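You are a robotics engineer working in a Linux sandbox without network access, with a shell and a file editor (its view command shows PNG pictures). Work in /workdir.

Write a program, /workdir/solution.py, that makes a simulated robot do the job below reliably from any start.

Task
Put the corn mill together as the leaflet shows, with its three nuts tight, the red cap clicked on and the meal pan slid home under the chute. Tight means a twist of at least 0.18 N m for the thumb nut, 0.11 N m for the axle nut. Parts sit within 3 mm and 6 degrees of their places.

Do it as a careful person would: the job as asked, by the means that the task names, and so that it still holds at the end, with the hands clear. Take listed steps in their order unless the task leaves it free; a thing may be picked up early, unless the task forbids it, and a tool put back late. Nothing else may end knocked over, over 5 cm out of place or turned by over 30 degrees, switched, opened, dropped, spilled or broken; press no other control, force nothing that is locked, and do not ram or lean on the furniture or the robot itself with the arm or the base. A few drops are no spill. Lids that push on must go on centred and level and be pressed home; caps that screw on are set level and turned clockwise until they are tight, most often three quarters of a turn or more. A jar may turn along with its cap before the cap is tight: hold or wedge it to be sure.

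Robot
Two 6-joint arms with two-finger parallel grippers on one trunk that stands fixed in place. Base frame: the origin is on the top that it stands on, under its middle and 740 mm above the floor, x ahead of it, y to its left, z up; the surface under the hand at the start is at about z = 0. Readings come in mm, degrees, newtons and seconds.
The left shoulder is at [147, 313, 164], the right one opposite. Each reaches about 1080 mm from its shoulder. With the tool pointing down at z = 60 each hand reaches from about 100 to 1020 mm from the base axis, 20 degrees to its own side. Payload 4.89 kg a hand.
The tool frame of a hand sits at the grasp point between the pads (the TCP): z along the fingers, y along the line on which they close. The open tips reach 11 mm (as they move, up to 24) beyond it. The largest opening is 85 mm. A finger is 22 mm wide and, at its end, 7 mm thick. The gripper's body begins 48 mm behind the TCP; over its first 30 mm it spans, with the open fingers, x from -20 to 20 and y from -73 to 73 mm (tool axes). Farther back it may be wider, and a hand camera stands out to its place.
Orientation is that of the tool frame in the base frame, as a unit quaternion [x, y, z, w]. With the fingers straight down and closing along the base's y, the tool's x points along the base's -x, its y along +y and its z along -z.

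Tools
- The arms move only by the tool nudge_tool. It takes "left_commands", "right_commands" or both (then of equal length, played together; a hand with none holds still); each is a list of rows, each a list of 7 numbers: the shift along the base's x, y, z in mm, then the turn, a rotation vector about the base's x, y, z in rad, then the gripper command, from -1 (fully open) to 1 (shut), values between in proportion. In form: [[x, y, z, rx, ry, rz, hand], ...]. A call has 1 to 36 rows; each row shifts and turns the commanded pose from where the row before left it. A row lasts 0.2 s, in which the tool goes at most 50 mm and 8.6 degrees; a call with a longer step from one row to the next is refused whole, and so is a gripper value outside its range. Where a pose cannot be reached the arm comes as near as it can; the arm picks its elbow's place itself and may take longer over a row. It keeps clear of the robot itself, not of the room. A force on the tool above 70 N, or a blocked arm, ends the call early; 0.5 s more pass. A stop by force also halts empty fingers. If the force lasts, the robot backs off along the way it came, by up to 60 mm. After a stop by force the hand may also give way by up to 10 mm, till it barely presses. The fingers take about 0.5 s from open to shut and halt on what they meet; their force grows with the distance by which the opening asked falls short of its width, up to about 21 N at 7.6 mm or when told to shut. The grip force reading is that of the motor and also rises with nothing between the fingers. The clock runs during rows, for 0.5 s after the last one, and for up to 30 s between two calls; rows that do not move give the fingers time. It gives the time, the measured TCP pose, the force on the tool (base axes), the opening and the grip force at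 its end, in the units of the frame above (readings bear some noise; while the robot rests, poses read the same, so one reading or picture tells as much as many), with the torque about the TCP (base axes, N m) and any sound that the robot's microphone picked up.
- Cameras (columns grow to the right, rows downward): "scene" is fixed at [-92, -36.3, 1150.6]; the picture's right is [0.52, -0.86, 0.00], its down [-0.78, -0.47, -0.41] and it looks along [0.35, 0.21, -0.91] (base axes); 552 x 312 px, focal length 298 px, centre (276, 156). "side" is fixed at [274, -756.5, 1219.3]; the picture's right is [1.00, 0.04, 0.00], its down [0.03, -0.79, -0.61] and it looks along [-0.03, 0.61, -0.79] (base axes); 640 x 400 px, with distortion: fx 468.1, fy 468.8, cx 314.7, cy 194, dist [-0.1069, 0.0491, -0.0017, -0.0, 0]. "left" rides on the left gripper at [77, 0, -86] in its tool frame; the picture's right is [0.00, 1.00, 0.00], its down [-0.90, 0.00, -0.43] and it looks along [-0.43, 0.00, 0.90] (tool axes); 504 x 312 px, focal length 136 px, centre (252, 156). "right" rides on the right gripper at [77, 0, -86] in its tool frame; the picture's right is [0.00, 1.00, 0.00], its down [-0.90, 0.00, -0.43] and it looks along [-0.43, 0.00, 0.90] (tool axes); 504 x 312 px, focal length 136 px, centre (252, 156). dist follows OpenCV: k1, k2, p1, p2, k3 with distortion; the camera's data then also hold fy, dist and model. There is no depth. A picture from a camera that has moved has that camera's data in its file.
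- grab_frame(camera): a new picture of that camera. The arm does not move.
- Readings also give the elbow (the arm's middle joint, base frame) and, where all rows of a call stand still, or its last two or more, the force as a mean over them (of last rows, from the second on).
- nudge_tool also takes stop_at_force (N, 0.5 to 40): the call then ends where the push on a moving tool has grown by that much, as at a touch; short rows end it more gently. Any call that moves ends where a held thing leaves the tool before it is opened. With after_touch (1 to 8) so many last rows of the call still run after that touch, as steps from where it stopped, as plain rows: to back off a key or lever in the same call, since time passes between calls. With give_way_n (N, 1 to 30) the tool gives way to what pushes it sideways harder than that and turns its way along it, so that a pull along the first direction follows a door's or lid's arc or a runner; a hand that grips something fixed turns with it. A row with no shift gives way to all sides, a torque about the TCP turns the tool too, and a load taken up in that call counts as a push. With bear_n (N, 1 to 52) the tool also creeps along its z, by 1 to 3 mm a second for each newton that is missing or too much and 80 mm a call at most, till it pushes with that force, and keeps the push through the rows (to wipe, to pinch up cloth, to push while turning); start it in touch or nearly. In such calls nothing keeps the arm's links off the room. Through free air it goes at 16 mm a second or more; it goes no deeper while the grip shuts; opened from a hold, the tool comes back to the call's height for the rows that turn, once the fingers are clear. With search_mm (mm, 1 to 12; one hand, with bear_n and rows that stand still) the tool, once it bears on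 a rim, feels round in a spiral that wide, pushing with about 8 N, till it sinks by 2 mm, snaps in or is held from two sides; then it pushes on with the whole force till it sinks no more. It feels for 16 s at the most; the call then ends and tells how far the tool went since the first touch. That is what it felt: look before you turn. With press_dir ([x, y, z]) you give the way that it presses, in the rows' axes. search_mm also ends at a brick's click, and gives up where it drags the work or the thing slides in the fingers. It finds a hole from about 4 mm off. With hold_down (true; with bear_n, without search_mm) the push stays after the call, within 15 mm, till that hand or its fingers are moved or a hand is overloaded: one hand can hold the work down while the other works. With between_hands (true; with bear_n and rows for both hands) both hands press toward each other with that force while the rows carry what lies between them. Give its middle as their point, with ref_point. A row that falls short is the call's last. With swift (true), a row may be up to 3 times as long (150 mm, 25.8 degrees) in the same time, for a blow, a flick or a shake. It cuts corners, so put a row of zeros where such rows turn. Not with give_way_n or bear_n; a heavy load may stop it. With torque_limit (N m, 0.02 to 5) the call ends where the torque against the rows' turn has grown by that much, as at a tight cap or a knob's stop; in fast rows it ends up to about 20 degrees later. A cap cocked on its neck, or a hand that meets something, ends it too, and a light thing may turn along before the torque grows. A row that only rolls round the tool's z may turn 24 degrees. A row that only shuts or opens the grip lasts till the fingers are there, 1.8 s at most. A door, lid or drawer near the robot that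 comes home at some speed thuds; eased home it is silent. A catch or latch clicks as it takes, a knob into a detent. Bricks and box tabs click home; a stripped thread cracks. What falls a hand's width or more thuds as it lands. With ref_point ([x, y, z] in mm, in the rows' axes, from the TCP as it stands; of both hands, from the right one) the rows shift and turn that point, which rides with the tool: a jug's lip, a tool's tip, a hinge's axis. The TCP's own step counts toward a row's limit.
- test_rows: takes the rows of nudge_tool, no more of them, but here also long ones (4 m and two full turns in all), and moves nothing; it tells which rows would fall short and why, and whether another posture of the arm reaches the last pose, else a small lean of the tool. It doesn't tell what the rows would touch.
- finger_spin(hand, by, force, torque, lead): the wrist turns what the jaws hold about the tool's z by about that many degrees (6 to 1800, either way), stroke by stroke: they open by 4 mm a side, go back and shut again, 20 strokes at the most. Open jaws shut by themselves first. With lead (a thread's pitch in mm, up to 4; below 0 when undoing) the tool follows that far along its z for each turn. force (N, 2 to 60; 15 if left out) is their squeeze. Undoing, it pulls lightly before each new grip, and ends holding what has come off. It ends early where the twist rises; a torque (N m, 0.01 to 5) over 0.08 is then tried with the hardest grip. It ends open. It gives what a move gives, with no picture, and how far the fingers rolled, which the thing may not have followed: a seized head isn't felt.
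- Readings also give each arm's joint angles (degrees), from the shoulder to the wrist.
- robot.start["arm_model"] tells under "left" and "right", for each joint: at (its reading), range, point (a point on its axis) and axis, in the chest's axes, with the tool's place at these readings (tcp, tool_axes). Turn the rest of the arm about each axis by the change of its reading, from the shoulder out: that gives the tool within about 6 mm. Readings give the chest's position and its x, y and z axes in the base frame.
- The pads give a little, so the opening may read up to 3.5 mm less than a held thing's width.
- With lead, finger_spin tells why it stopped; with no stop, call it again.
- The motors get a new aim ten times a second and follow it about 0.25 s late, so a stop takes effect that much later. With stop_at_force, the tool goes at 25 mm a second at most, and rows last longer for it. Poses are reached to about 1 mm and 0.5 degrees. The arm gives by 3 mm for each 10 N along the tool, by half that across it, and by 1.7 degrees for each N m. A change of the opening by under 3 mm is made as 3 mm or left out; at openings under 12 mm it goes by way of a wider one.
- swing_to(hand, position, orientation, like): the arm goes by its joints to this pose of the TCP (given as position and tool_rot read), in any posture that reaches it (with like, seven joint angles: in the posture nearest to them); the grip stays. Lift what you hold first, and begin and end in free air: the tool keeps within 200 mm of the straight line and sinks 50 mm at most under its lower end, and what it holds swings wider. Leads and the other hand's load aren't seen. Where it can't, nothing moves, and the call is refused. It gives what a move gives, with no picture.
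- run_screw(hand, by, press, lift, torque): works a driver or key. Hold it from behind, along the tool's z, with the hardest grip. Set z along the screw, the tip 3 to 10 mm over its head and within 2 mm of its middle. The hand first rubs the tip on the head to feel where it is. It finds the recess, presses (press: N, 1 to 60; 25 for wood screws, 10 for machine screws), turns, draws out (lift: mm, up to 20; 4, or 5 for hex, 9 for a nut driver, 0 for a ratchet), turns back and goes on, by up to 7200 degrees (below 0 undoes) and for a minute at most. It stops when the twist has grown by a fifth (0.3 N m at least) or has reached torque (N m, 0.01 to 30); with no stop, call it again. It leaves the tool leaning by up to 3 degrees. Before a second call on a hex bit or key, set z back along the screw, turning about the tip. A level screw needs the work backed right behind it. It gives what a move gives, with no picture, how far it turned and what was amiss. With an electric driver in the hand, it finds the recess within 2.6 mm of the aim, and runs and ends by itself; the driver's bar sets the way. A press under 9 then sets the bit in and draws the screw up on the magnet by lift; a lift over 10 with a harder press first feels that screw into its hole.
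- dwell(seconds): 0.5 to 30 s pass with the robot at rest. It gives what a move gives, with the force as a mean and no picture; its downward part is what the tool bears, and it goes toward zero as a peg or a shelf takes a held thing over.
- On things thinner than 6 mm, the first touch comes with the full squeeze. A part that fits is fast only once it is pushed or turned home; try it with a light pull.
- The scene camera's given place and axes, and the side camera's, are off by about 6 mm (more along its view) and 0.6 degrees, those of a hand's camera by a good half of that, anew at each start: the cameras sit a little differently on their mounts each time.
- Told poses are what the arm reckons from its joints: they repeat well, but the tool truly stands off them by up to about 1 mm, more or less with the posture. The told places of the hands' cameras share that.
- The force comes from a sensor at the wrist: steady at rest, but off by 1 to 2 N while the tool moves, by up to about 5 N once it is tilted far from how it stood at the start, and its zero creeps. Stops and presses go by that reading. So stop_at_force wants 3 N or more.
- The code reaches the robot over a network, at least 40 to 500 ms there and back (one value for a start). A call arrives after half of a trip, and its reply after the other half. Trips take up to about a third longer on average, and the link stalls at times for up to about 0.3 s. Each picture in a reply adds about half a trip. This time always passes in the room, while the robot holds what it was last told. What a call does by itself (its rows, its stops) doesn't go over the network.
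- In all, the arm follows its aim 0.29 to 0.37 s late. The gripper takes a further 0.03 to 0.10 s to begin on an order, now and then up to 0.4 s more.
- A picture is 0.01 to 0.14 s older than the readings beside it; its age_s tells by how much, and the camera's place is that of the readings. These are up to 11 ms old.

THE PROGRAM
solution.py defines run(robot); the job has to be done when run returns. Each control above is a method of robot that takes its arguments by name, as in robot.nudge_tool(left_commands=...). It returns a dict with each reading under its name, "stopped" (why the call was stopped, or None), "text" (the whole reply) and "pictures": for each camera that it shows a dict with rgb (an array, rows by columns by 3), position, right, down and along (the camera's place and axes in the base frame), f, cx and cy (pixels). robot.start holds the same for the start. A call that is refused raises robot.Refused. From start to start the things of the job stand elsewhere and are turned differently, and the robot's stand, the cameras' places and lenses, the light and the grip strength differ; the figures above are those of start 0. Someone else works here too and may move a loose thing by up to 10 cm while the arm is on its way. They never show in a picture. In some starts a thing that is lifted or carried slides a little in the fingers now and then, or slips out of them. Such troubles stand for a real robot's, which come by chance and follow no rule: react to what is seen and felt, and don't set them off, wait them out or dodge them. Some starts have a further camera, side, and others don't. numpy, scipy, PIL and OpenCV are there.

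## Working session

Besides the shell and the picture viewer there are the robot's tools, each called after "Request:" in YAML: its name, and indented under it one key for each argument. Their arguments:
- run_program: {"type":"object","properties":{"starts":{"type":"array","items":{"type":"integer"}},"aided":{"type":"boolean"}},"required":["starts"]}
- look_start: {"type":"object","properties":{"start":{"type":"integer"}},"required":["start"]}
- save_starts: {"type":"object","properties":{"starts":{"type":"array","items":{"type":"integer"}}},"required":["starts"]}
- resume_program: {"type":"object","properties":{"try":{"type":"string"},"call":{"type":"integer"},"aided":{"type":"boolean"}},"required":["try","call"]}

Start 0 reads:
clock: 0.0
left_position: [479.5, 587.4, 401.8]
left_tool_rot: [0.0, 1.0, 0.0, 0.0]
left_contact_force: [0.0, 0.0, 0.0]
left_torque: [0.0, 0.0, 0.0]
left_gripper_width: 85.2
left_gripper_force: 0.1
left_joint angles: [-39.0, -7.6, 0.0, 89.0, 81.4, 90.0, -39.0]
left_elbow: [20.9, 378.8, 584.9]
right_position: [474.7, 1.2, 413.7]
right_tool_rot: [-0.003, 1.0, -0.002, 0.0]
right_contact_force: [0.0, 0.0, 0.0]
right_torque: [0.0, 0.0, 0.0]
right_gripper_width: 85.2
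right_gripper_force: 0.1
right_joint angles: [32.4, 12.5, 0.0, 66.2, 78.6, 90.1, 32.1]
right_elbow: [134.0, -364.9, 579.1]
chest position: [-0.1, 0.0, 164.1]
chest axes: [[1.0, 0.0, 0.0], [0.0, 1.0, 0.0], [0.0, 0.0, 1.0]]
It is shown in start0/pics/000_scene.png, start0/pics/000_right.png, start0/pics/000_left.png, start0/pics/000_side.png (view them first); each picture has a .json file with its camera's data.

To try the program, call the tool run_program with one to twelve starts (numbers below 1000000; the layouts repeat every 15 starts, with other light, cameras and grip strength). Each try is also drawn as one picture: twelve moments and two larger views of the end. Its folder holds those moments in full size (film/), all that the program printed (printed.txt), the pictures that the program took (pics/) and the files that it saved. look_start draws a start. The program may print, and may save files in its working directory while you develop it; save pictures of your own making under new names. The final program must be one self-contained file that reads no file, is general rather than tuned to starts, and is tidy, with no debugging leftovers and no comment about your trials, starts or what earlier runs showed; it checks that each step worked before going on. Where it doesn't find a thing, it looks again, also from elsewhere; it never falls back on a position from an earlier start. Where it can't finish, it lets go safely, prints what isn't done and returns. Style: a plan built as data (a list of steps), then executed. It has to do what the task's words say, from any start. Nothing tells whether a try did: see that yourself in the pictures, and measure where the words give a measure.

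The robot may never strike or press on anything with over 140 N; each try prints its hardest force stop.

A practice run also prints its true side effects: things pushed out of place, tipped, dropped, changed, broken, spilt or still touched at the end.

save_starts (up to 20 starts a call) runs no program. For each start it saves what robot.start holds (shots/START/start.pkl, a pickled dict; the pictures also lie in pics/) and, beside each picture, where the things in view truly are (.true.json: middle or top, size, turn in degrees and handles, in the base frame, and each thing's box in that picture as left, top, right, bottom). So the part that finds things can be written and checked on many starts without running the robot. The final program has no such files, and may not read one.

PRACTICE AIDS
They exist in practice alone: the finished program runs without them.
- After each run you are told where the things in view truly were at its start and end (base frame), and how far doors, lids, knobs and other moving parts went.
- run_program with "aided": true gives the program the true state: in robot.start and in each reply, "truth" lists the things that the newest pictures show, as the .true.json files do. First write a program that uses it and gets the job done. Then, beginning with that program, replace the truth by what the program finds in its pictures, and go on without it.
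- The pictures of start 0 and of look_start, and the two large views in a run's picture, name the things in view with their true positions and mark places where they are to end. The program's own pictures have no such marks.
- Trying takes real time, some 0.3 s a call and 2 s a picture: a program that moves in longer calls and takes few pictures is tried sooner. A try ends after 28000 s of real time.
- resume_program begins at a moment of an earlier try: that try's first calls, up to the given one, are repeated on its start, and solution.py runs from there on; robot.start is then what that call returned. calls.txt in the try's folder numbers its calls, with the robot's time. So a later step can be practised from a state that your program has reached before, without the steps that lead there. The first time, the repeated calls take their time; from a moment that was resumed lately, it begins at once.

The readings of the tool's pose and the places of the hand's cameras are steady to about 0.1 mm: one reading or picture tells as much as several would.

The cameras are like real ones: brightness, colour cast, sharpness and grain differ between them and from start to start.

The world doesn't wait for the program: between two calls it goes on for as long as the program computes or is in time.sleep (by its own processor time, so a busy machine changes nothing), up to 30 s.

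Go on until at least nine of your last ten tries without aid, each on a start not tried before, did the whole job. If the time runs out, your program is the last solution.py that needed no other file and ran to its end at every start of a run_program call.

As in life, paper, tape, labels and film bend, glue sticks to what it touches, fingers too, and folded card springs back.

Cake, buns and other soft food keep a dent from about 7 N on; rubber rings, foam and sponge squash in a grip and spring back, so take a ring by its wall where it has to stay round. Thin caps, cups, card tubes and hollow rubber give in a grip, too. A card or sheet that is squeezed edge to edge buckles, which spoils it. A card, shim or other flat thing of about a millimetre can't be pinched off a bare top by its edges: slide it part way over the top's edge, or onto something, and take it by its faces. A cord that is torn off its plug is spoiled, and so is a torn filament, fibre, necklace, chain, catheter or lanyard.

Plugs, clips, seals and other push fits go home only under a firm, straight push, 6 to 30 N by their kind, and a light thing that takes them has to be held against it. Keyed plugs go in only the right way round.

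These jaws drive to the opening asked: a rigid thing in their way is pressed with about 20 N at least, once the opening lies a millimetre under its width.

```bash
cd /workdir; ls -laR . | head -50; nproc; free -g; python3 -c "import cv2, scipy, numpy; print(cv2.__version__, scipy.__version__, numpy.__version__)"; python3 --version
```

```text
.:
total 16
drwxr-xr-x  4 agent agent 4096 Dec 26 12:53 .
drwxr-xr-x 22 root  root  4096 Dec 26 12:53 ..
drwxr-xr-x  2 agent agent 4096 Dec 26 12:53 pics
drwxr-xr-x  3 agent agent 4096 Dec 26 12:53 start0

./pics:
total 8
drwxr-xr-x 2 agent agent 4096 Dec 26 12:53 .
drwxr-xr-x 4 agent agent 4096 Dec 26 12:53 ..

./start0:
total 12
drwxr-xr-x 3 agent agent 4096 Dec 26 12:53 .
drwxr-xr-x 4 agent agent 4096 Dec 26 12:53 ..
drwxr-xr-x 2 agent agent 4096 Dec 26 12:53 pics

./start0/pics:
total 1336
drwxr-xr-x 2 agent agent   4096 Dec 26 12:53 .
drwxr-xr-x 3 agent agent   4096 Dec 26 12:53 ..
-rw-r--r-- 1 agent agent    187 Jan  1  1970 000_left.json
-rw-r--r-- 1 agent agent 223979 Jan  1  1970 000_left.png
-rw-r--r-- 1 agent agent    191 Jan  1  1970 000_right.json
-rw-r--r-- 1 agent agent 264790 Jan  1  1970 000_right.png
-rw-r--r-- 1 agent agent    196 Jan  1  1970 000_scene.json
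-rw-r--r-- 1 agent agent 330264 Jan  1  1970 000_scene.png
-rw-r--r-- 1 agent agent    273 Jan  1  1970 000_side.json
-rw-r--r-- 1 agent agent 519964 Jan  1  1970 000_side.png
2
               total        used        free      shared  buff/cache   available
Mem:               3           0           3           0           0           3
Swap:              0           0           0
4.12.0 1.16.1 2.3.5
Python 3.13.15
```

View /workdir/start0/pics/000_scene.png

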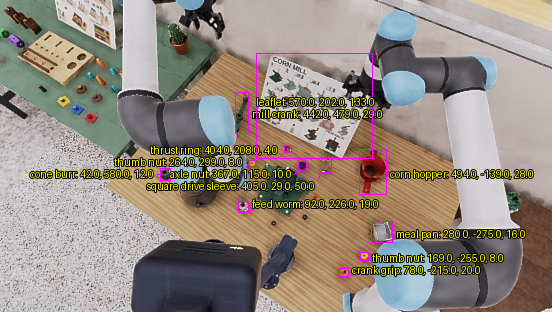

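View /workdir/start0/pics/000_side.png

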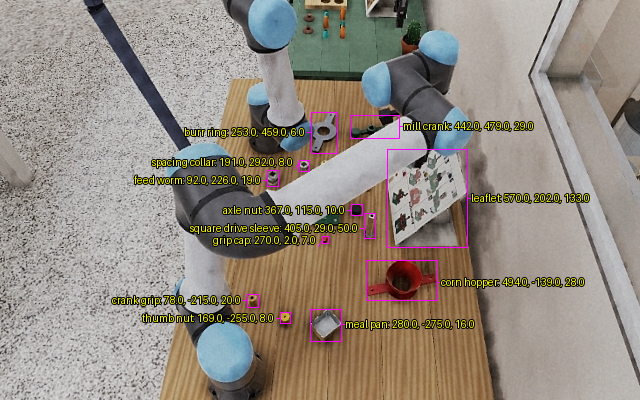

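View /workdir/start0/pics/000_right.png

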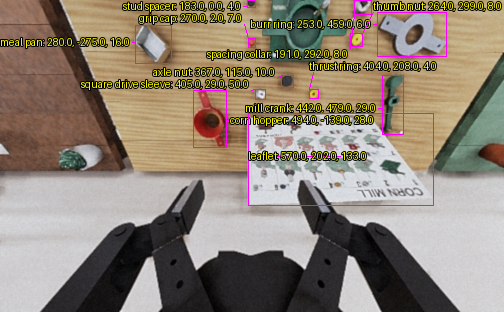

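View /workdir/start0/pics/000_left.png

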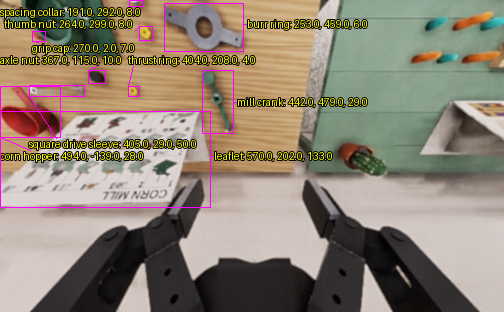

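Request:
save_starts:
  starts: [0,1,2,3,4,5,6,7,8,9,10,11,12,13,14]

```text
shots/0: start.pkl, pics/000_scene.true.json, pics/000_right.true.json, pics/000_left.true.json, pics/000_side.true.json
shots/1: start.pkl, pics/000_scene.true.json, pics/000_right.true.json, pics/000_left.true.json, pics/000_side.true.json
shots/2: start.pkl, pics/000_scene.true.json, pics/000_right.true.json, pics/000_left.true.json, pics/000_side.true.json
shots/3: start.pkl, pics/000_scene.true.json, pics/000_right.true.json, pics/000_left.true.json, pics/000_side.true.json
shots/4: start.pkl, pics/000_scene.true.json, pics/000_right.true.json, pics/000_left.true.json, pics/000_side.true.json
shots/5: start.pkl, pics/000_scene.true.json, pics/000_right.true.json, pics/000_left.true.json, pics/000_side.true.json
shots/6: start.pkl, pics/000_scene.true.json, pics/000_right.true.json, pics/000_left.true.json, pics/000_side.true.json
shots/7: start.pkl, pics/000_scene.true.json, pics/000_right.true.json, pics/000_left.true.json, pics/000_side.true.json
shots/8: start.pkl, pics/000_scene.true.json, pics/000_right.true.json, pics/000_left.true.json, pics/000_side.true.json
shots/9: start.pkl, pics/000_scene.true.json, pics/000_right.true.json, pics/000_left.true.json, pics/000_side.true.json
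shots/10: start.pkl, pics/000_scene.true.json, pics/000_right.true.json, pics/000_left.true.json, pics/000_side.true.json
shots/11: start.pkl, pics/000_scene.true.json, pics/000_right.true.json, pics/000_left.true.json, pics/000_side.true.json
shots/12: start.pkl, pics/000_scene.true.json, pics/000_right.true.json, pics/000_left.true.json, pics/000_side.true.json
shots/13: start.pkl, pics/000_scene.true.json, pics/000_right.true.json, pics/000_left.true.json, pics/000_side.true.json
shots/14: start.pkl, pics/000_scene.true.json, pics/000_right.true.json, pics/000_left.true.json, pics/000_side.true.json
```

Request:
look_start:
  start: 1

```text
clock: 0.0
left_position: [469.1, 73.7, 400.6]
left_tool_rot: [0.0, 1.0, 0.0, 0.0]
left_contact_force: [0.0, 0.0, 0.0]
left_torque: [0.0, 0.0, 0.0]
left_gripper_width: 85.2
left_gripper_force: 0.0
left_joint angles: [25.8, 4.1, 0.0, 77.9, 82.0, 90.0, 25.8]
left_elbow: [84.8, 400.1, 588.1]
right_position: [496.7, -260.7, 359.7]
right_tool_rot: [0.0, 1.0, 0.0, 0.0]
right_contact_force: [0.0, 0.0, 0.0]
right_torque: [0.0, 0.0, 0.0]
right_gripper_width: 85.2
right_gripper_force: 0.1
right_joint angles: [3.3, -6.3, 0.0, 94.0, 87.7, 90.0, 3.3]
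right_elbow: [13.0, -415.8, 586.0]
chest position: [0.2, -0.0, 164.1]
chest axes: [[1.0, 0.0, 0.0], [0.0, 1.0, 0.0], [0.0, 0.0, 1.0]]
pictures: runs/002_start1/pics/000_scene.png, runs/002_start1/pics/000_right.png, runs/002_start1/pics/000_left.png, runs/002_start1/pics/000_side.png
```

```bash
cd /workdir; ls -R shots/0 runs; cat start0/pics/*.json; echo; for c in scene side right left; do echo $c; python3 -c "
import json,sys
d=json.load(open('shots/0/pics/000_$c.true.json'))
print(type(d))
for t in (d if isinstance(d,list) else d.items()): print(t)
"; done
```

```text
runs:
002_start1

runs/002_start1:
pics

runs/002_start1/pics:
000_left.json
000_left.png
000_right.json
000_right.png
000_scene.json
000_scene.png
000_side.json
000_side.png

shots/0:
pics
start.pkl

shots/0/pics:
000_left.json
000_left.png
000_left.true.json
000_right.json
000_right.png
000_right.true.json
000_scene.json
000_scene.png
000_scene.true.json
000_side.json
000_side.png
000_side.true.json
{"position": [402.5, 586.3, 489.0], "right": [0.0, 1.0, -0.0006], "down": [0.9024, 0.0002, 0.431], "along": [0.431, -0.0006, -0.9024], "f": 136.0, "cx": 252.0, "cy": 156.0, "age_s": 0.09}{"position": [397.5, 1.8, 499.6], "right": [-0.0047, 1.0, -0.0034], "down": [0.9022, 0.0057, 0.4311], "along": [0.4311, -0.001, -0.9022], "f": 136.0, "cx": 252.0, "cy": 156.0, "age_s": 0.079}{"position": [-92.0, -36.3, 1150.6], "right": [0.5166, -0.8562, 0.0], "down": [-0.7793, -0.4702, -0.4141], "along": [0.3546, 0.2139, -0.9102], "f": 297.7, "cx": 276.0, "cy": 156.0, "age_s": 0.082}{"position": [274.0, -756.5, 1219.3], "right": [0.9991, 0.0431, 0.0], "down": [0.0342, -0.7933, -0.6078], "along": [-0.0262, 0.6073, -0.7941], "f": 468.1, "cx": 314.7, "cy": 194.0, "fy": 468.8, "dist": [-0.1069, 0.0491, -0.0017, -0.0, 0], "model":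 "radial", "age_s": 0.095}
scene
<class 'dict'>
('time_s', 0.0)
('things', [{'name': 'thrust ring', 'centre': [404.0, 208.0, 4.0], 'size': [28.0, 27.0, 8.0], 'yaw': 159.0, 'tilt': 0, 'foot_top_z': [0.0, 8.0], 'box': [284, 145, 291, 152]}, {'name': 'square drive sleeve', 'centre': [405.0, 29.0, 50.0], 'size': [30.0, 29.0, 100.0], 'yaw': -20.0, 'tilt': 0, 'foot_top_z': [0.0, 100.0], 'box': [321, 157, 331, 172]}, {'name': 'cone burr', 'centre': [42.0, 580.0, 12.0], 'size': [52.0, 52.0, 24.0], 'yaw': -32.0, 'tilt': 0, 'foot_top_z': [0.0, 24.0], 'box': [160, 168, 170, 180]}, {'name': 'feed worm', 'centre': [92.0, 226.0, 19.0], 'size': [35.0, 35.0, 38.0], 'yaw': -26.0, 'tilt': 0, 'foot_top_z': [0.0, 38.0], 'box': [238, 201, 248, 212]}, {'name': 'burr ring', 'centre': [253.0, 459.0, 6.0], 'size': [204.0, 94.0, 12.0], 'yaw': -106.0, 'tilt': 0, 'foot_top_z': [0.0, 12.0]}, {'name': 'corn hopper', 'centre': [494.0, -139.0, 28.0], 'size': [204.0, 100.0, 55.0], 'yaw': -166.0, 'tilt': 0, 'foot_top_z': [0.0, 55.0], 'box': [359, 149, 386, 194]}, {'name': 'stud spacer', 'centre': [183.0, 0.0, 4.0], 'size': [20.0, 19.0, 8.0], 'yaw': 69.0, 'tilt': 0, 'foot_top_z': [0.0, 8.0]}, {'name': 'spacing collar', 'centre': [191.0, 292.0, 8.0], 'size': [32.0, 32.0, 16.0], 'yaw': -46.0, 'tilt': 0, 'foot_top_z': [0.0, 16.0]}, {'name': 'mill crank', 'centre': [442.0, 479.0, 29.0], 'size': [192.0, 38.0, 58.0], 'yaw': 18.0, 'tilt': 0, 'foot_top_z': [0.0, 59.0], 'box': [235, 92, 248, 133]}, {'name': 'crank grip', 'centre': [78.0, -215.0, 20.0], 'size': [27.0, 27.0, 40.0], 'yaw': -32.0, 'tilt': 0, 'foot_top_z': [0.0, 40.0], 'box': [339, 268, 348, 276]}, {'name': 'meal pan', 'centre': [280.0, -275.0, 16.0], 'size': [56.0, 66.0, 32.0], 'yaw': 132.0, 'tilt': 0, 'foot_top_z': [0.0, 32.0], 'box': [371, 221, 392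, 242]}, {'name': 'thumb nut', 'centre': [264.0, 299.0, 8.0], 'size': [28.0, 28.0, 15.0], 'yaw': -78.0, 'tilt': 0, 'foot_top_z': [0.0, 15.0], 'box': [249, 160, 255, 167]}, {'name': 'thumb nut', 'centre': [169.0, -255.0, 8.0], 'size': [28.0, 28.0, 15.0], 'yaw': -39.0, 'tilt': 0, 'foot_top_z': [0.0, 15.0], 'box': [360, 252, 368, 260]}, {'name': 'grip cap', 'centre': [270.0, 2.0, 7.0], 'size': [18.0, 18.0, 14.0], 'yaw': 57.0, 'tilt': 0, 'foot_top_z': [0.0, 14.0]}, {'name': 'axle nut', 'centre': [367.0, 115.0, 10.0], 'size': [34.0, 34.0, 20.0], 'yaw': 155.0, 'tilt': 0, 'foot_top_z': [0.0, 20.0], 'box': [298, 161, 306, 170]}, {'name': 'leaflet', 'centre': [570.0, 202.0, 133.0], 'size': [420.0, 193.0, 265.0], 'yaw': -87.0, 'tilt': 0, 'foot_top_z': [0.0, 265.0], 'box': [256, 53, 372, 158]}])
side
<class 'dict'>
('time_s', 0.0)
('things', [{'name': 'thrust ring', 'centre': [404.0, 208.0, 4.0], 'size': [28.0, 27.0, 8.0], 'yaw': 159.0, 'tilt': 0, 'foot_top_z': [0.0, 8.0]}, {'name': 'square drive sleeve', 'centre': [405.0, 29.0, 50.0], 'size': [30.0, 29.0, 100.0], 'yaw': -20.0, 'tilt': 0, 'foot_top_z': [0.0, 100.0], 'box': [364, 213, 375, 238]}, {'name': 'cone burr', 'centre': [42.0, 580.0, 12.0], 'size': [52.0, 52.0, 24.0], 'yaw': -32.0, 'tilt': 0, 'foot_top_z': [0.0, 24.0]}, {'name': 'feed worm', 'centre': [92.0, 226.0, 19.0], 'size': [35.0, 35.0, 38.0], 'yaw': -26.0, 'tilt': 0, 'foot_top_z': [0.0, 38.0], 'box': [267, 170, 278, 186]}, {'name': 'burr ring', 'centre': [253.0, 459.0, 6.0], 'size': [204.0, 94.0, 12.0], 'yaw': -106.0, 'tilt': 0, 'foot_top_z': [0.0, 12.0], 'box': [311, 112, 337, 153]}, {'name': 'corn hopper', 'centre': [494.0, -139.0, 28.0], 'size': [204.0, 100.0, 55.0], 'yaw': -166.0, 'tilt': 0, 'foot_top_z': [0.0, 55.0], 'box': [366, 260, 437, 300]}, {'name': 'stud spacer',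 'centre': [183.0, 0.0, 4.0], 'size': [20.0, 19.0, 8.0], 'yaw': 69.0, 'tilt': 0, 'foot_top_z': [0.0, 8.0]}, {'name': 'spacing collar', 'centre': [191.0, 292.0, 8.0], 'size': [32.0, 32.0, 16.0], 'yaw': -46.0, 'tilt': 0, 'foot_top_z': [0.0, 16.0], 'box': [299, 160, 309, 171]}, {'name': 'mill crank', 'centre': [442.0, 479.0, 29.0], 'size': [192.0, 38.0, 58.0], 'yaw': 18.0, 'tilt': 0, 'foot_top_z': [0.0, 59.0], 'box': [350, 115, 399, 138]}, {'name': 'crank grip', 'centre': [78.0, -215.0, 20.0], 'size': [27.0, 27.0, 40.0], 'yaw': -32.0, 'tilt': 0, 'foot_top_z': [0.0, 40.0], 'box': [247, 294, 258, 307]}, {'name': 'meal pan', 'centre': [280.0, -275.0, 16.0], 'size': [56.0, 66.0, 32.0], 'yaw': 132.0, 'tilt': 0, 'foot_top_z': [0.0, 32.0], 'box': [310, 309, 341, 341]}, {'name': 'thumb nut', 'centre': [264.0, 299.0, 8.0], 'size': [28.0, 28.0, 15.0], 'yaw': -78.0, 'tilt': 0, 'foot_top_z': [0.0, 15.0]}, {'name': 'thumb nut', 'centre': [169.0, -255.0, 8.0], 'size': [28.0, 28.0, 15.0], 'yaw': -39.0, 'tilt': 0, 'foot_top_z': [0.0, 15.0], 'box': [280, 312, 290, 323]}, {'name': 'grip cap', 'centre': [270.0, 2.0, 7.0], 'size': [18.0, 18.0, 14.0], 'yaw': 57.0, 'tilt': 0, 'foot_top_z': [0.0, 14.0], 'box': [322, 236, 328, 243]}, {'name': 'axle nut', 'centre': [367.0, 115.0, 10.0], 'size': [34.0, 34.0, 20.0], 'yaw': 155.0, 'tilt': 0, 'foot_top_z': [0.0, 20.0], 'box': [351, 204, 362, 215]}, {'name': 'leaflet', 'centre': [570.0, 202.0, 133.0], 'size': [420.0, 193.0, 265.0], 'yaw': -87.0, 'tilt': 0, 'foot_top_z': [0.0, 265.0], 'box': [387, 149, 467, 247]}])
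right
<class 'dict'>
('time_s', 0.0)
('things', [{'name': 'thrust ring', 'centre': [404.0, 208.0, 4.0], 'size': [28.0, 27.0, 8.0], 'yaw': 159.0, 'tilt': 0, 'foot_top_z': [0.0, 8.0], 'box': [309, 89, 318, 98]}, {'name': 'square drive sleeve', 'centre': [405.0, 29.0, 50.0], 'size': [30.0, 29.0, 100.0], 'yaw': -20.0, 'tilt': 0, 'foot_top_z': [0.0, 100.0], 'box': [255, 89, 265, 99]}, {'name': 'cone burr', 'centre': [42.0, 580.0, 12.0], 'size': [52.0, 52.0, 24.0], 'yaw': -32.0, 'tilt': 0, 'foot_top_z': [0.0, 24.0]}, {'name': 'feed worm', 'centre': [92.0, 226.0, 19.0], 'size': [35.0, 35.0, 38.0], 'yaw': -26.0, 'tilt': 0, 'foot_top_z': [0.0, 38.0]}, {'name': 'burr ring', 'centre': [253.0, 459.0, 6.0], 'size': [204.0, 94.0, 12.0], 'yaw': -106.0, 'tilt': 0, 'foot_top_z': [0.0, 12.0], 'box': [377, 12, 446, 56]}, {'name': 'corn hopper', 'centre': [494.0, -139.0, 28.0], 'size': [204.0, 100.0, 55.0], 'yaw': -166.0, 'tilt': 0, 'foot_top_z': [0.0, 55.0], 'box': [193, 90, 226, 147]}, {'name': 'stud spacer', 'centre': [183.0, 0.0, 4.0], 'size': [20.0, 19.0, 8.0], 'yaw': 69.0, 'tilt': 0, 'foot_top_z': [0.0, 8.0], 'box': [247, 0, 255, 7]}, {'name': 'spacing collar', 'centre': [191.0, 292.0, 8.0], 'size': [32.0, 32.0, 16.0], 'yaw': -46.0, 'tilt': 0, 'foot_top_z': [0.0, 16.0], 'box': [354, 0, 371, 14]}, {'name': 'mill crank', 'centre': [442.0, 479.0, 29.0], 'size': [192.0, 38.0, 58.0], 'yaw': 18.0, 'tilt': 0, 'foot_top_z': [0.0, 59.0], 'box': [382, 75, 403, 134]}, {'name': 'crank grip', 'centre': [78.0, -215.0, 20.0], 'size': [27.0, 27.0, 40.0], 'yaw': -32.0, 'tilt': 0, 'foot_top_z': [0.0, 40.0]}, {'name': 'meal pan', 'centre': [280.0, -275.0, 16.0], 'size': [56.0, 66.0, 32.0], 'yaw': 132.0, 'tilt': 0, 'foot_top_z': [0.0, 32.0], 'box': [135, 25, 171, 63]}, {'name': 'thumb nut', 'centre': [264.0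, 299.0, 8.0], 'size': [28.0, 28.0, 15.0], 'yaw': -78.0, 'tilt': 0, 'foot_top_z': [0.0, 15.0], 'box': [350, 33, 362, 46]}, {'name': 'thumb nut', 'centre': [169.0, -255.0, 8.0], 'size': [28.0, 28.0, 15.0], 'yaw': -39.0, 'tilt': 0, 'foot_top_z': [0.0, 15.0]}, {'name': 'grip cap', 'centre': [270.0, 2.0, 7.0], 'size': [18.0, 18.0, 14.0], 'yaw': 57.0, 'tilt': 0, 'foot_top_z': [0.0, 14.0], 'box': [248, 38, 255, 47]}, {'name': 'axle nut', 'centre': [367.0, 115.0, 10.0], 'size': [34.0, 34.0, 20.0], 'yaw': 155.0, 'tilt': 0, 'foot_top_z': [0.0, 20.0], 'box': [281, 75, 293, 87]}, {'name': 'leaflet', 'centre': [570.0, 202.0, 133.0], 'size': [420.0, 193.0, 265.0], 'yaw': -87.0, 'tilt': 0, 'foot_top_z': [0.0, 265.0], 'box': [248, 113, 433, 205]}])
left
<class 'dict'>
('time_s', 0.0)
('things', [{'name': 'thrust ring', 'centre': [404.0, 208.0, 4.0], 'size': [28.0, 27.0, 8.0], 'yaw': 159.0, 'tilt': 0, 'foot_top_z': [0.0, 8.0], 'box': [128, 86, 139, 96]}, {'name': 'square drive sleeve', 'centre': [405.0, 29.0, 50.0], 'size': [30.0, 29.0, 100.0], 'yaw': -20.0, 'tilt': 0, 'foot_top_z': [0.0, 100.0], 'box': [29, 85, 84, 96]}, {'name': 'cone burr', 'centre': [42.0, 580.0, 12.0], 'size': [52.0, 52.0, 24.0], 'yaw': -32.0, 'tilt': 0, 'foot_top_z': [0.0, 24.0]}, {'name': 'feed worm', 'centre': [92.0, 226.0, 19.0], 'size': [35.0, 35.0, 38.0], 'yaw': -26.0, 'tilt': 0, 'foot_top_z': [0.0, 38.0]}, {'name': 'burr ring', 'centre': [253.0, 459.0, 6.0], 'size': [204.0, 94.0, 12.0], 'yaw': -106.0, 'tilt': 0, 'foot_top_z': [0.0, 12.0], 'box': [164, 3, 243, 51]}, {'name': 'corn hopper', 'centre': [494.0, -139.0, 28.0], 'size': [204.0, 100.0, 55.0], 'yaw': -166.0, 'tilt': 0, 'foot_top_z': [0.0, 55.0], 'box': [0, 86, 60, 137]}, {'name': 'stud spacer', 'centre': [183.0, 0.0, 4.0], 'size': [20.0, 19.0, 8.0], 'yaw':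 69.0, 'tilt': 0, 'foot_top_z': [0.0, 8.0]}, {'name': 'spacing collar', 'centre': [191.0, 292.0, 8.0], 'size': [32.0, 32.0, 16.0], 'yaw': -46.0, 'tilt': 0, 'foot_top_z': [0.0, 16.0], 'box': [129, 0, 143, 6]}, {'name': 'mill crank', 'centre': [442.0, 479.0, 29.0], 'size': [192.0, 38.0, 58.0], 'yaw': 18.0, 'tilt': 0, 'foot_top_z': [0.0, 59.0], 'box': [202, 70, 233, 133]}, {'name': 'crank grip', 'centre': [78.0, -215.0, 20.0], 'size': [27.0, 27.0, 40.0], 'yaw': -32.0, 'tilt': 0, 'foot_top_z': [0.0, 40.0]}, {'name': 'meal pan', 'centre': [280.0, -275.0, 16.0], 'size': [56.0, 66.0, 32.0], 'yaw': 132.0, 'tilt': 0, 'foot_top_z': [0.0, 32.0]}, {'name': 'thumb nut', 'centre': [264.0, 299.0, 8.0], 'size': [28.0, 28.0, 15.0], 'yaw': -78.0, 'tilt': 0, 'foot_top_z': [0.0, 15.0], 'box': [139, 26, 152, 40]}, {'name': 'thumb nut', 'centre': [169.0, -255.0, 8.0], 'size': [28.0, 28.0, 15.0], 'yaw': -39.0, 'tilt': 0, 'foot_top_z': [0.0, 15.0]}, {'name': 'grip cap', 'centre': [270.0, 2.0, 7.0], 'size': [18.0, 18.0, 14.0], 'yaw': 57.0, 'tilt': 0, 'foot_top_z': [0.0, 14.0], 'box': [32, 31, 45, 41]}, {'name': 'axle nut', 'centre': [367.0, 115.0, 10.0], 'size': [34.0, 34.0, 20.0], 'yaw': 155.0, 'tilt': 0, 'foot_top_z': [0.0, 20.0], 'box': [88, 70, 105, 83]}, {'name': 'leaflet', 'centre': [570.0, 202.0, 133.0], 'size': [420.0, 193.0, 265.0], 'yaw': -87.0, 'tilt': 0, 'foot_top_z': [0.0, 265.0], 'box': [0, 111, 210, 207]}])
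```

```bash
cd /workdir; python3 -c "
import pickle, numpy as np
d=pickle.load(open('shots/0/start.pkl','rb'))
def show(d,ind=0):
    for k,v in d.items():
        if isinstance(v,dict):
            print(' '*ind+str(k)+':'); show(v,ind+2)
        elif isinstance(v,np.ndarray): print(' '*ind+str(k),v.shape,v.dtype, v if v.size<20 else '')
        else: print(' '*ind+str(k),repr(v))
show(d)
"
```

```text
stopped None
text 'clock: 0.0\nleft_position: [479.5, 587.4, 401.8]\nleft_tool_rot: [0.0, 1.0, 0.0, 0.0]\nleft_contact_force: [0.0, 0.0, 0.0]\nleft_torque: [0.0, 0.0, 0.0]\nleft_gripper_width: 85.2\nleft_gripper_force: 0.1\nleft_joint angles: [-39.0, -7.6, 0.0, 89.0, 81.4, 90.0, -39.0]\nleft_elbow: [20.9, 378.8, 584.9]\nright_position: [474.7, 1.2, 413.7]\nright_tool_rot: [-0.003, 1.0, -0.002, 0.0]\nright_contact_force: [0.0, 0.0, 0.0]\nright_torque: [0.0, 0.0, 0.0]\nright_gripper_width: 85.2\nright_gripper_force: 0.1\nright_joint angles: [32.4, 12.5, 0.0, 66.2, 78.6, 90.1, 32.1]\nright_elbow: [134.0, -364.9, 579.1]\nchest position: [-0.1, 0.0, 164.1]\nchest axes: [[1.0, 0.0, 0.0], [0.0, 1.0, 0.0], [0.0, 0.0, 1.0]]'
clock 0.0
left_position [479.5, 587.4, 401.8]
left_tool_rot [0.0, 1.0, 0.0, 0.0]
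left_contact_force [0.0, 0.0, 0.0]
left_torque [0.0, 0.0, 0.0]
left_gripper_width 85.2
left_gripper_force 0.1
left_joint angles [-39.0, -7.6, 0.0, 89.0, 81.4, 90.0, -39.0]
left_elbow [20.9, 378.8, 584.9]
right_position [474.7, 1.2, 413.7]
right_tool_rot [-0.003, 1.0, -0.002, 0.0]
right_contact_force [0.0, 0.0, 0.0]
right_torque [0.0, 0.0, 0.0]
right_gripper_width 85.2
right_gripper_force 0.1
right_joint angles [32.4, 12.5, 0.0, 66.2, 78.6, 90.1, 32.1]
right_elbow [134.0, -364.9, 579.1]
chest position [-0.1, 0.0, 164.1]
chest axes [[1.0, 0.0, 0.0], [0.0, 1.0, 0.0], [0.0, 0.0, 1.0]]
pictures:
  scene:
    position (3,) float64 [ -92.   -36.3 1150.6]
    right (3,) float64 [ 0.5166 -0.8562  0.    ]
    down (3,) float64 [-0.7793 -0.4702 -0.4141]
    along (3,) float64 [ 0.3546  0.2139 -0.9102]
    f 297.7
    cx 276.0
    cy 156.0
    age_s 0.082
    rgb (312, 552, 3) uint8 
  right:
    position (3,) float64 [397.5   1.8 499.6]
    right (3,) float64 [-0.0047  1.     -0.0034]
    down (3,) float64 [0.9022 0.0057 0.4311]
    along (3,) float64 [ 0.4311 -0.001  -0.9022]
    f 136.0
    cx 252.0
    cy 156.0
    age_s 0.079
    rgb (312, 504, 3) uint8 
  left:
    position (3,) float64 [402.5 586.3 489. ]
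    right (3,) float64 [ 0.e+00  1.e+00 -6.e-04]
    down (3,) float64 [9.024e-01 2.000e-04 4.310e-01]
    along (3,) float64 [ 4.310e-01 -6.000e-04 -9.024e-01]
    f 136.0
    cx 252.0
    cy 156.0
    age_s 0.09
    rgb (312, 504, 3) uint8 
  side:
    position (3,) float64 [ 274.  -756.5 1219.3]
    right (3,) float64 [0.9991 0.0431 0.    ]
    down (3,) float64 [ 0.0342 -0.7933 -0.6078]
    along (3,) float64 [-0.0262  0.6073 -0.7941]
    f 468.1
    cx 314.7
    cy 194.0
    fy 468.8
    dist (5,) float64 [-0.1069  0.0491 -0.0017 -0.      0.    ]
    model 'radial'
    age_s 0.095
    rgb (400, 640, 3) uint8 
arm_model:
  left:
    at [-38.99, -7.63, 0.0, 89.04, 81.42, 89.99, -39.0]
    range [[-170.0, 170.0], [-95.0, 112.0], [0.0, 0.0], [2.0, 164.0], [-66.0, 273.0], [-170.0, 170.0], [-175.0, 175.0]]
    point [[60.0, 420.0, 0.0], [146.8, 312.7, 0.0], [146.8, 312.7, 0.0], [20.5, 379.1, 421.3], [321.8, 622.9, 479.8], [401.7, 524.2, 479.8], [479.5, 587.1, 379.9]]
    axis [[0.0, 0.0, -1.0], [-0.6291, 0.7773, 0.0], [0.0, 0.0, 0.0], [-0.6291, 0.7773, 0.0], [0.6291, -0.7773, 0.0], [0.7773, 0.6291, 0.0002], [-0.0003, 0.0, 1.0]]
    slides [False, False, False, False, False, False, False]
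    tcp [479.5, 587.1, 237.8]
    tool_axes [[-1.0, 0.0002, -0.0003], [0.0002, 1.0, 0.0], [0.0003, 0.0, -1.0]]
  right:
    at [32.41, 12.49, 0.0, 66.17, 78.57, 90.15, 32.14]
    range [[-170.0, 170.0], [-95.0, 112.0], [0.0, 0.0], [2.0, 164.0], [-66.0, 273.0], [-170.0, 170.0], [-175.0, 175.0]]
    point [[60.0, -420.0, 0.0], [-14.0, -303.5, 0.0], [-14.0, -303.5, 0.0], [133.8, -364.8, 415.0], [458.3, -158.9, 492.1], [390.3, -51.6, 492.1], [474.7, 1.7, 391.9]]
    axis [[0.0, 0.0, 1.0], [-0.5359, 0.8443, 0.0], [0.0, 0.0, 0.0], [-0.5359, 0.8443, 0.0], [0.5359, -0.8443, 0.0], [-0.8443, -0.5359, 0.0015], [0.0001, -0.003, -1.0]]
    slides [False, False, False, False, False, False, False]
    tcp [474.7, 1.2, 249.9]
    tool_axes [[-1.0, -0.0046, -0.0001], [-0.0046, 1.0, -0.003], [0.0001, -0.003, -1.0]]
```

```bash
cd /workdir; mkdir -p v; cat > tools.py <<'EOF'
import pickle, json, numpy as np, cv2, glob, os
from PIL import Image
def load(s):
    return pickle.load(open(f'/workdir/shots/{s}/start.pkl','rb'))
def truth(s):
    return json.load(open(f'/workdir/shots/{s}/pics/000_scene.true.json'))['things']
def up(im,k,interp=cv2.INTER_CUBIC):
    return cv2.resize(im,None,fx=k,fy=k,interpolation=interp)
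def save(name,im):
    Image.fromarray(np.ascontiguousarray(im)).save(f'/workdir/v/{name}.png')
def rd(p):
    return np.array(Image.open(p).convert('RGB'))
def grid(ims,cols):
    h=max(i.shape[0] for i in ims); w=max(i.shape[1] for i in ims)
    rows=(len(ims)+cols-1)//cols
    out=np.zeros((rows*h,cols*w,3),np.uint8)
    for k,i in enumerate(ims):
        out[(k//cols)*h:(k//cols)*h+i.shape[0],(k%cols)*w:(k%cols)*w+i.shape[1]]=i
    return out
EOF
python3 -c "
from tools import *
d=load(0)
save('a',up(d['pictures']['scene']['rgb'],3))
save('b',grid([load(s)['pictures']['scene']['rgb'] for s in range(15)],3))
for s in range(15):
    d=load(s)
    print(s,d['left_position'],d['right_position'],list(d['pictures']), d['pictures']['scene']['position'], d['pictures']['left']['f'],d['pictures']['left']['rgb'].shape)
"
```

```text
0 [479.5, 587.4, 401.8] [474.7, 1.2, 413.7] ['scene', 'right', 'left', 'side'] [ -92.   -36.3 1150.6] 136.0 (312, 504, 3)
1 [469.1, 73.7, 400.6] [496.7, -260.7, 359.7] ['scene', 'right', 'left', 'side'] [  13.5  -26.1 1159.8] 136.0 (312, 504, 3)
2 [508.0, 238.3, 346.7] [452.5, -144.4, 409.0] ['scene', 'right', 'left', 'side'] [-108.  -214.2 1209.5] 136.0 (312, 504, 3)
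3 [456.2, 130.5, 394.4] [605.2, -383.5, 354.9] ['scene', 'right', 'left', 'side'] [ 177.    24.6 1219.4] 136.0 (312, 504, 3)
4 [465.3, 530.9, 391.7] [474.3, 16.9, 412.8] ['scene', 'right', 'left', 'side'] [ -16.6  103.1 1221.9] 136.0 (312, 504, 3)
5 [532.5, 410.0, 371.2] [474.2, -0.3, 402.4] ['scene', 'right', 'left', 'side'] [ -35.6  240.3 1195.2] 136.0 (312, 504, 3)
6 [517.8, 215.0, 330.8] [580.4, -241.1, 324.8] ['scene', 'right', 'left', 'side'] [303.2 784.3 785.2] 136.0 (312, 504, 3)
7 [460.6, 115.6, 375.2] [500.7, -253.7, 355.7] ['scene', 'right', 'left', 'side'] [  73.4  -61.9 1162.8] 136.0 (312, 504, 3)
8 [571.5, 554.3, 364.1] [383.5, 60.7, 421.5] ['scene', 'right', 'left', 'side'] [ -74.3  -55.6 1173.9] 136.0 (312, 504, 3)
9 [461.6, 111.2, 405.5] [483.0, -285.3, 376.1] ['scene', 'right', 'left', 'side'] [  51.4 -168.8 1180. ] 136.0 (312, 504, 3)
10 [510.4, 337.3, 363.7] [381.5, -72.3, 422.2] ['scene', 'right', 'left', 'side'] [ -48.8 -150.9 1125.9] 136.0 (312, 504, 3)
11 [456.2, 327.3, 403.7] [468.7, -75.8, 366.3] ['scene', 'right', 'left', 'side'] [ -25.7  -85.  1264.1] 136.0 (312, 504, 3)
12 [544.4, 318.7, 417.4] [653.7, -281.7, 271.9] ['scene', 'right', 'left', 'side'] [ -44.4    8.4 1189.3] 136.0 (312, 504, 3)
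13 [485.3, 342.2, 429.5] [471.9, -50.8, 393.7] ['scene', 'right', 'left', 'side'] [-181.5  126.3 1549.4] 136.0 (312, 504, 3)
14 [546.1, 270.8, 387.4] [519.5, -211.0, 411.6] ['scene', 'right', 'left', 'side'] [ -55.3    3.4 1159.6] 136.0 (312, 504, 3)
```

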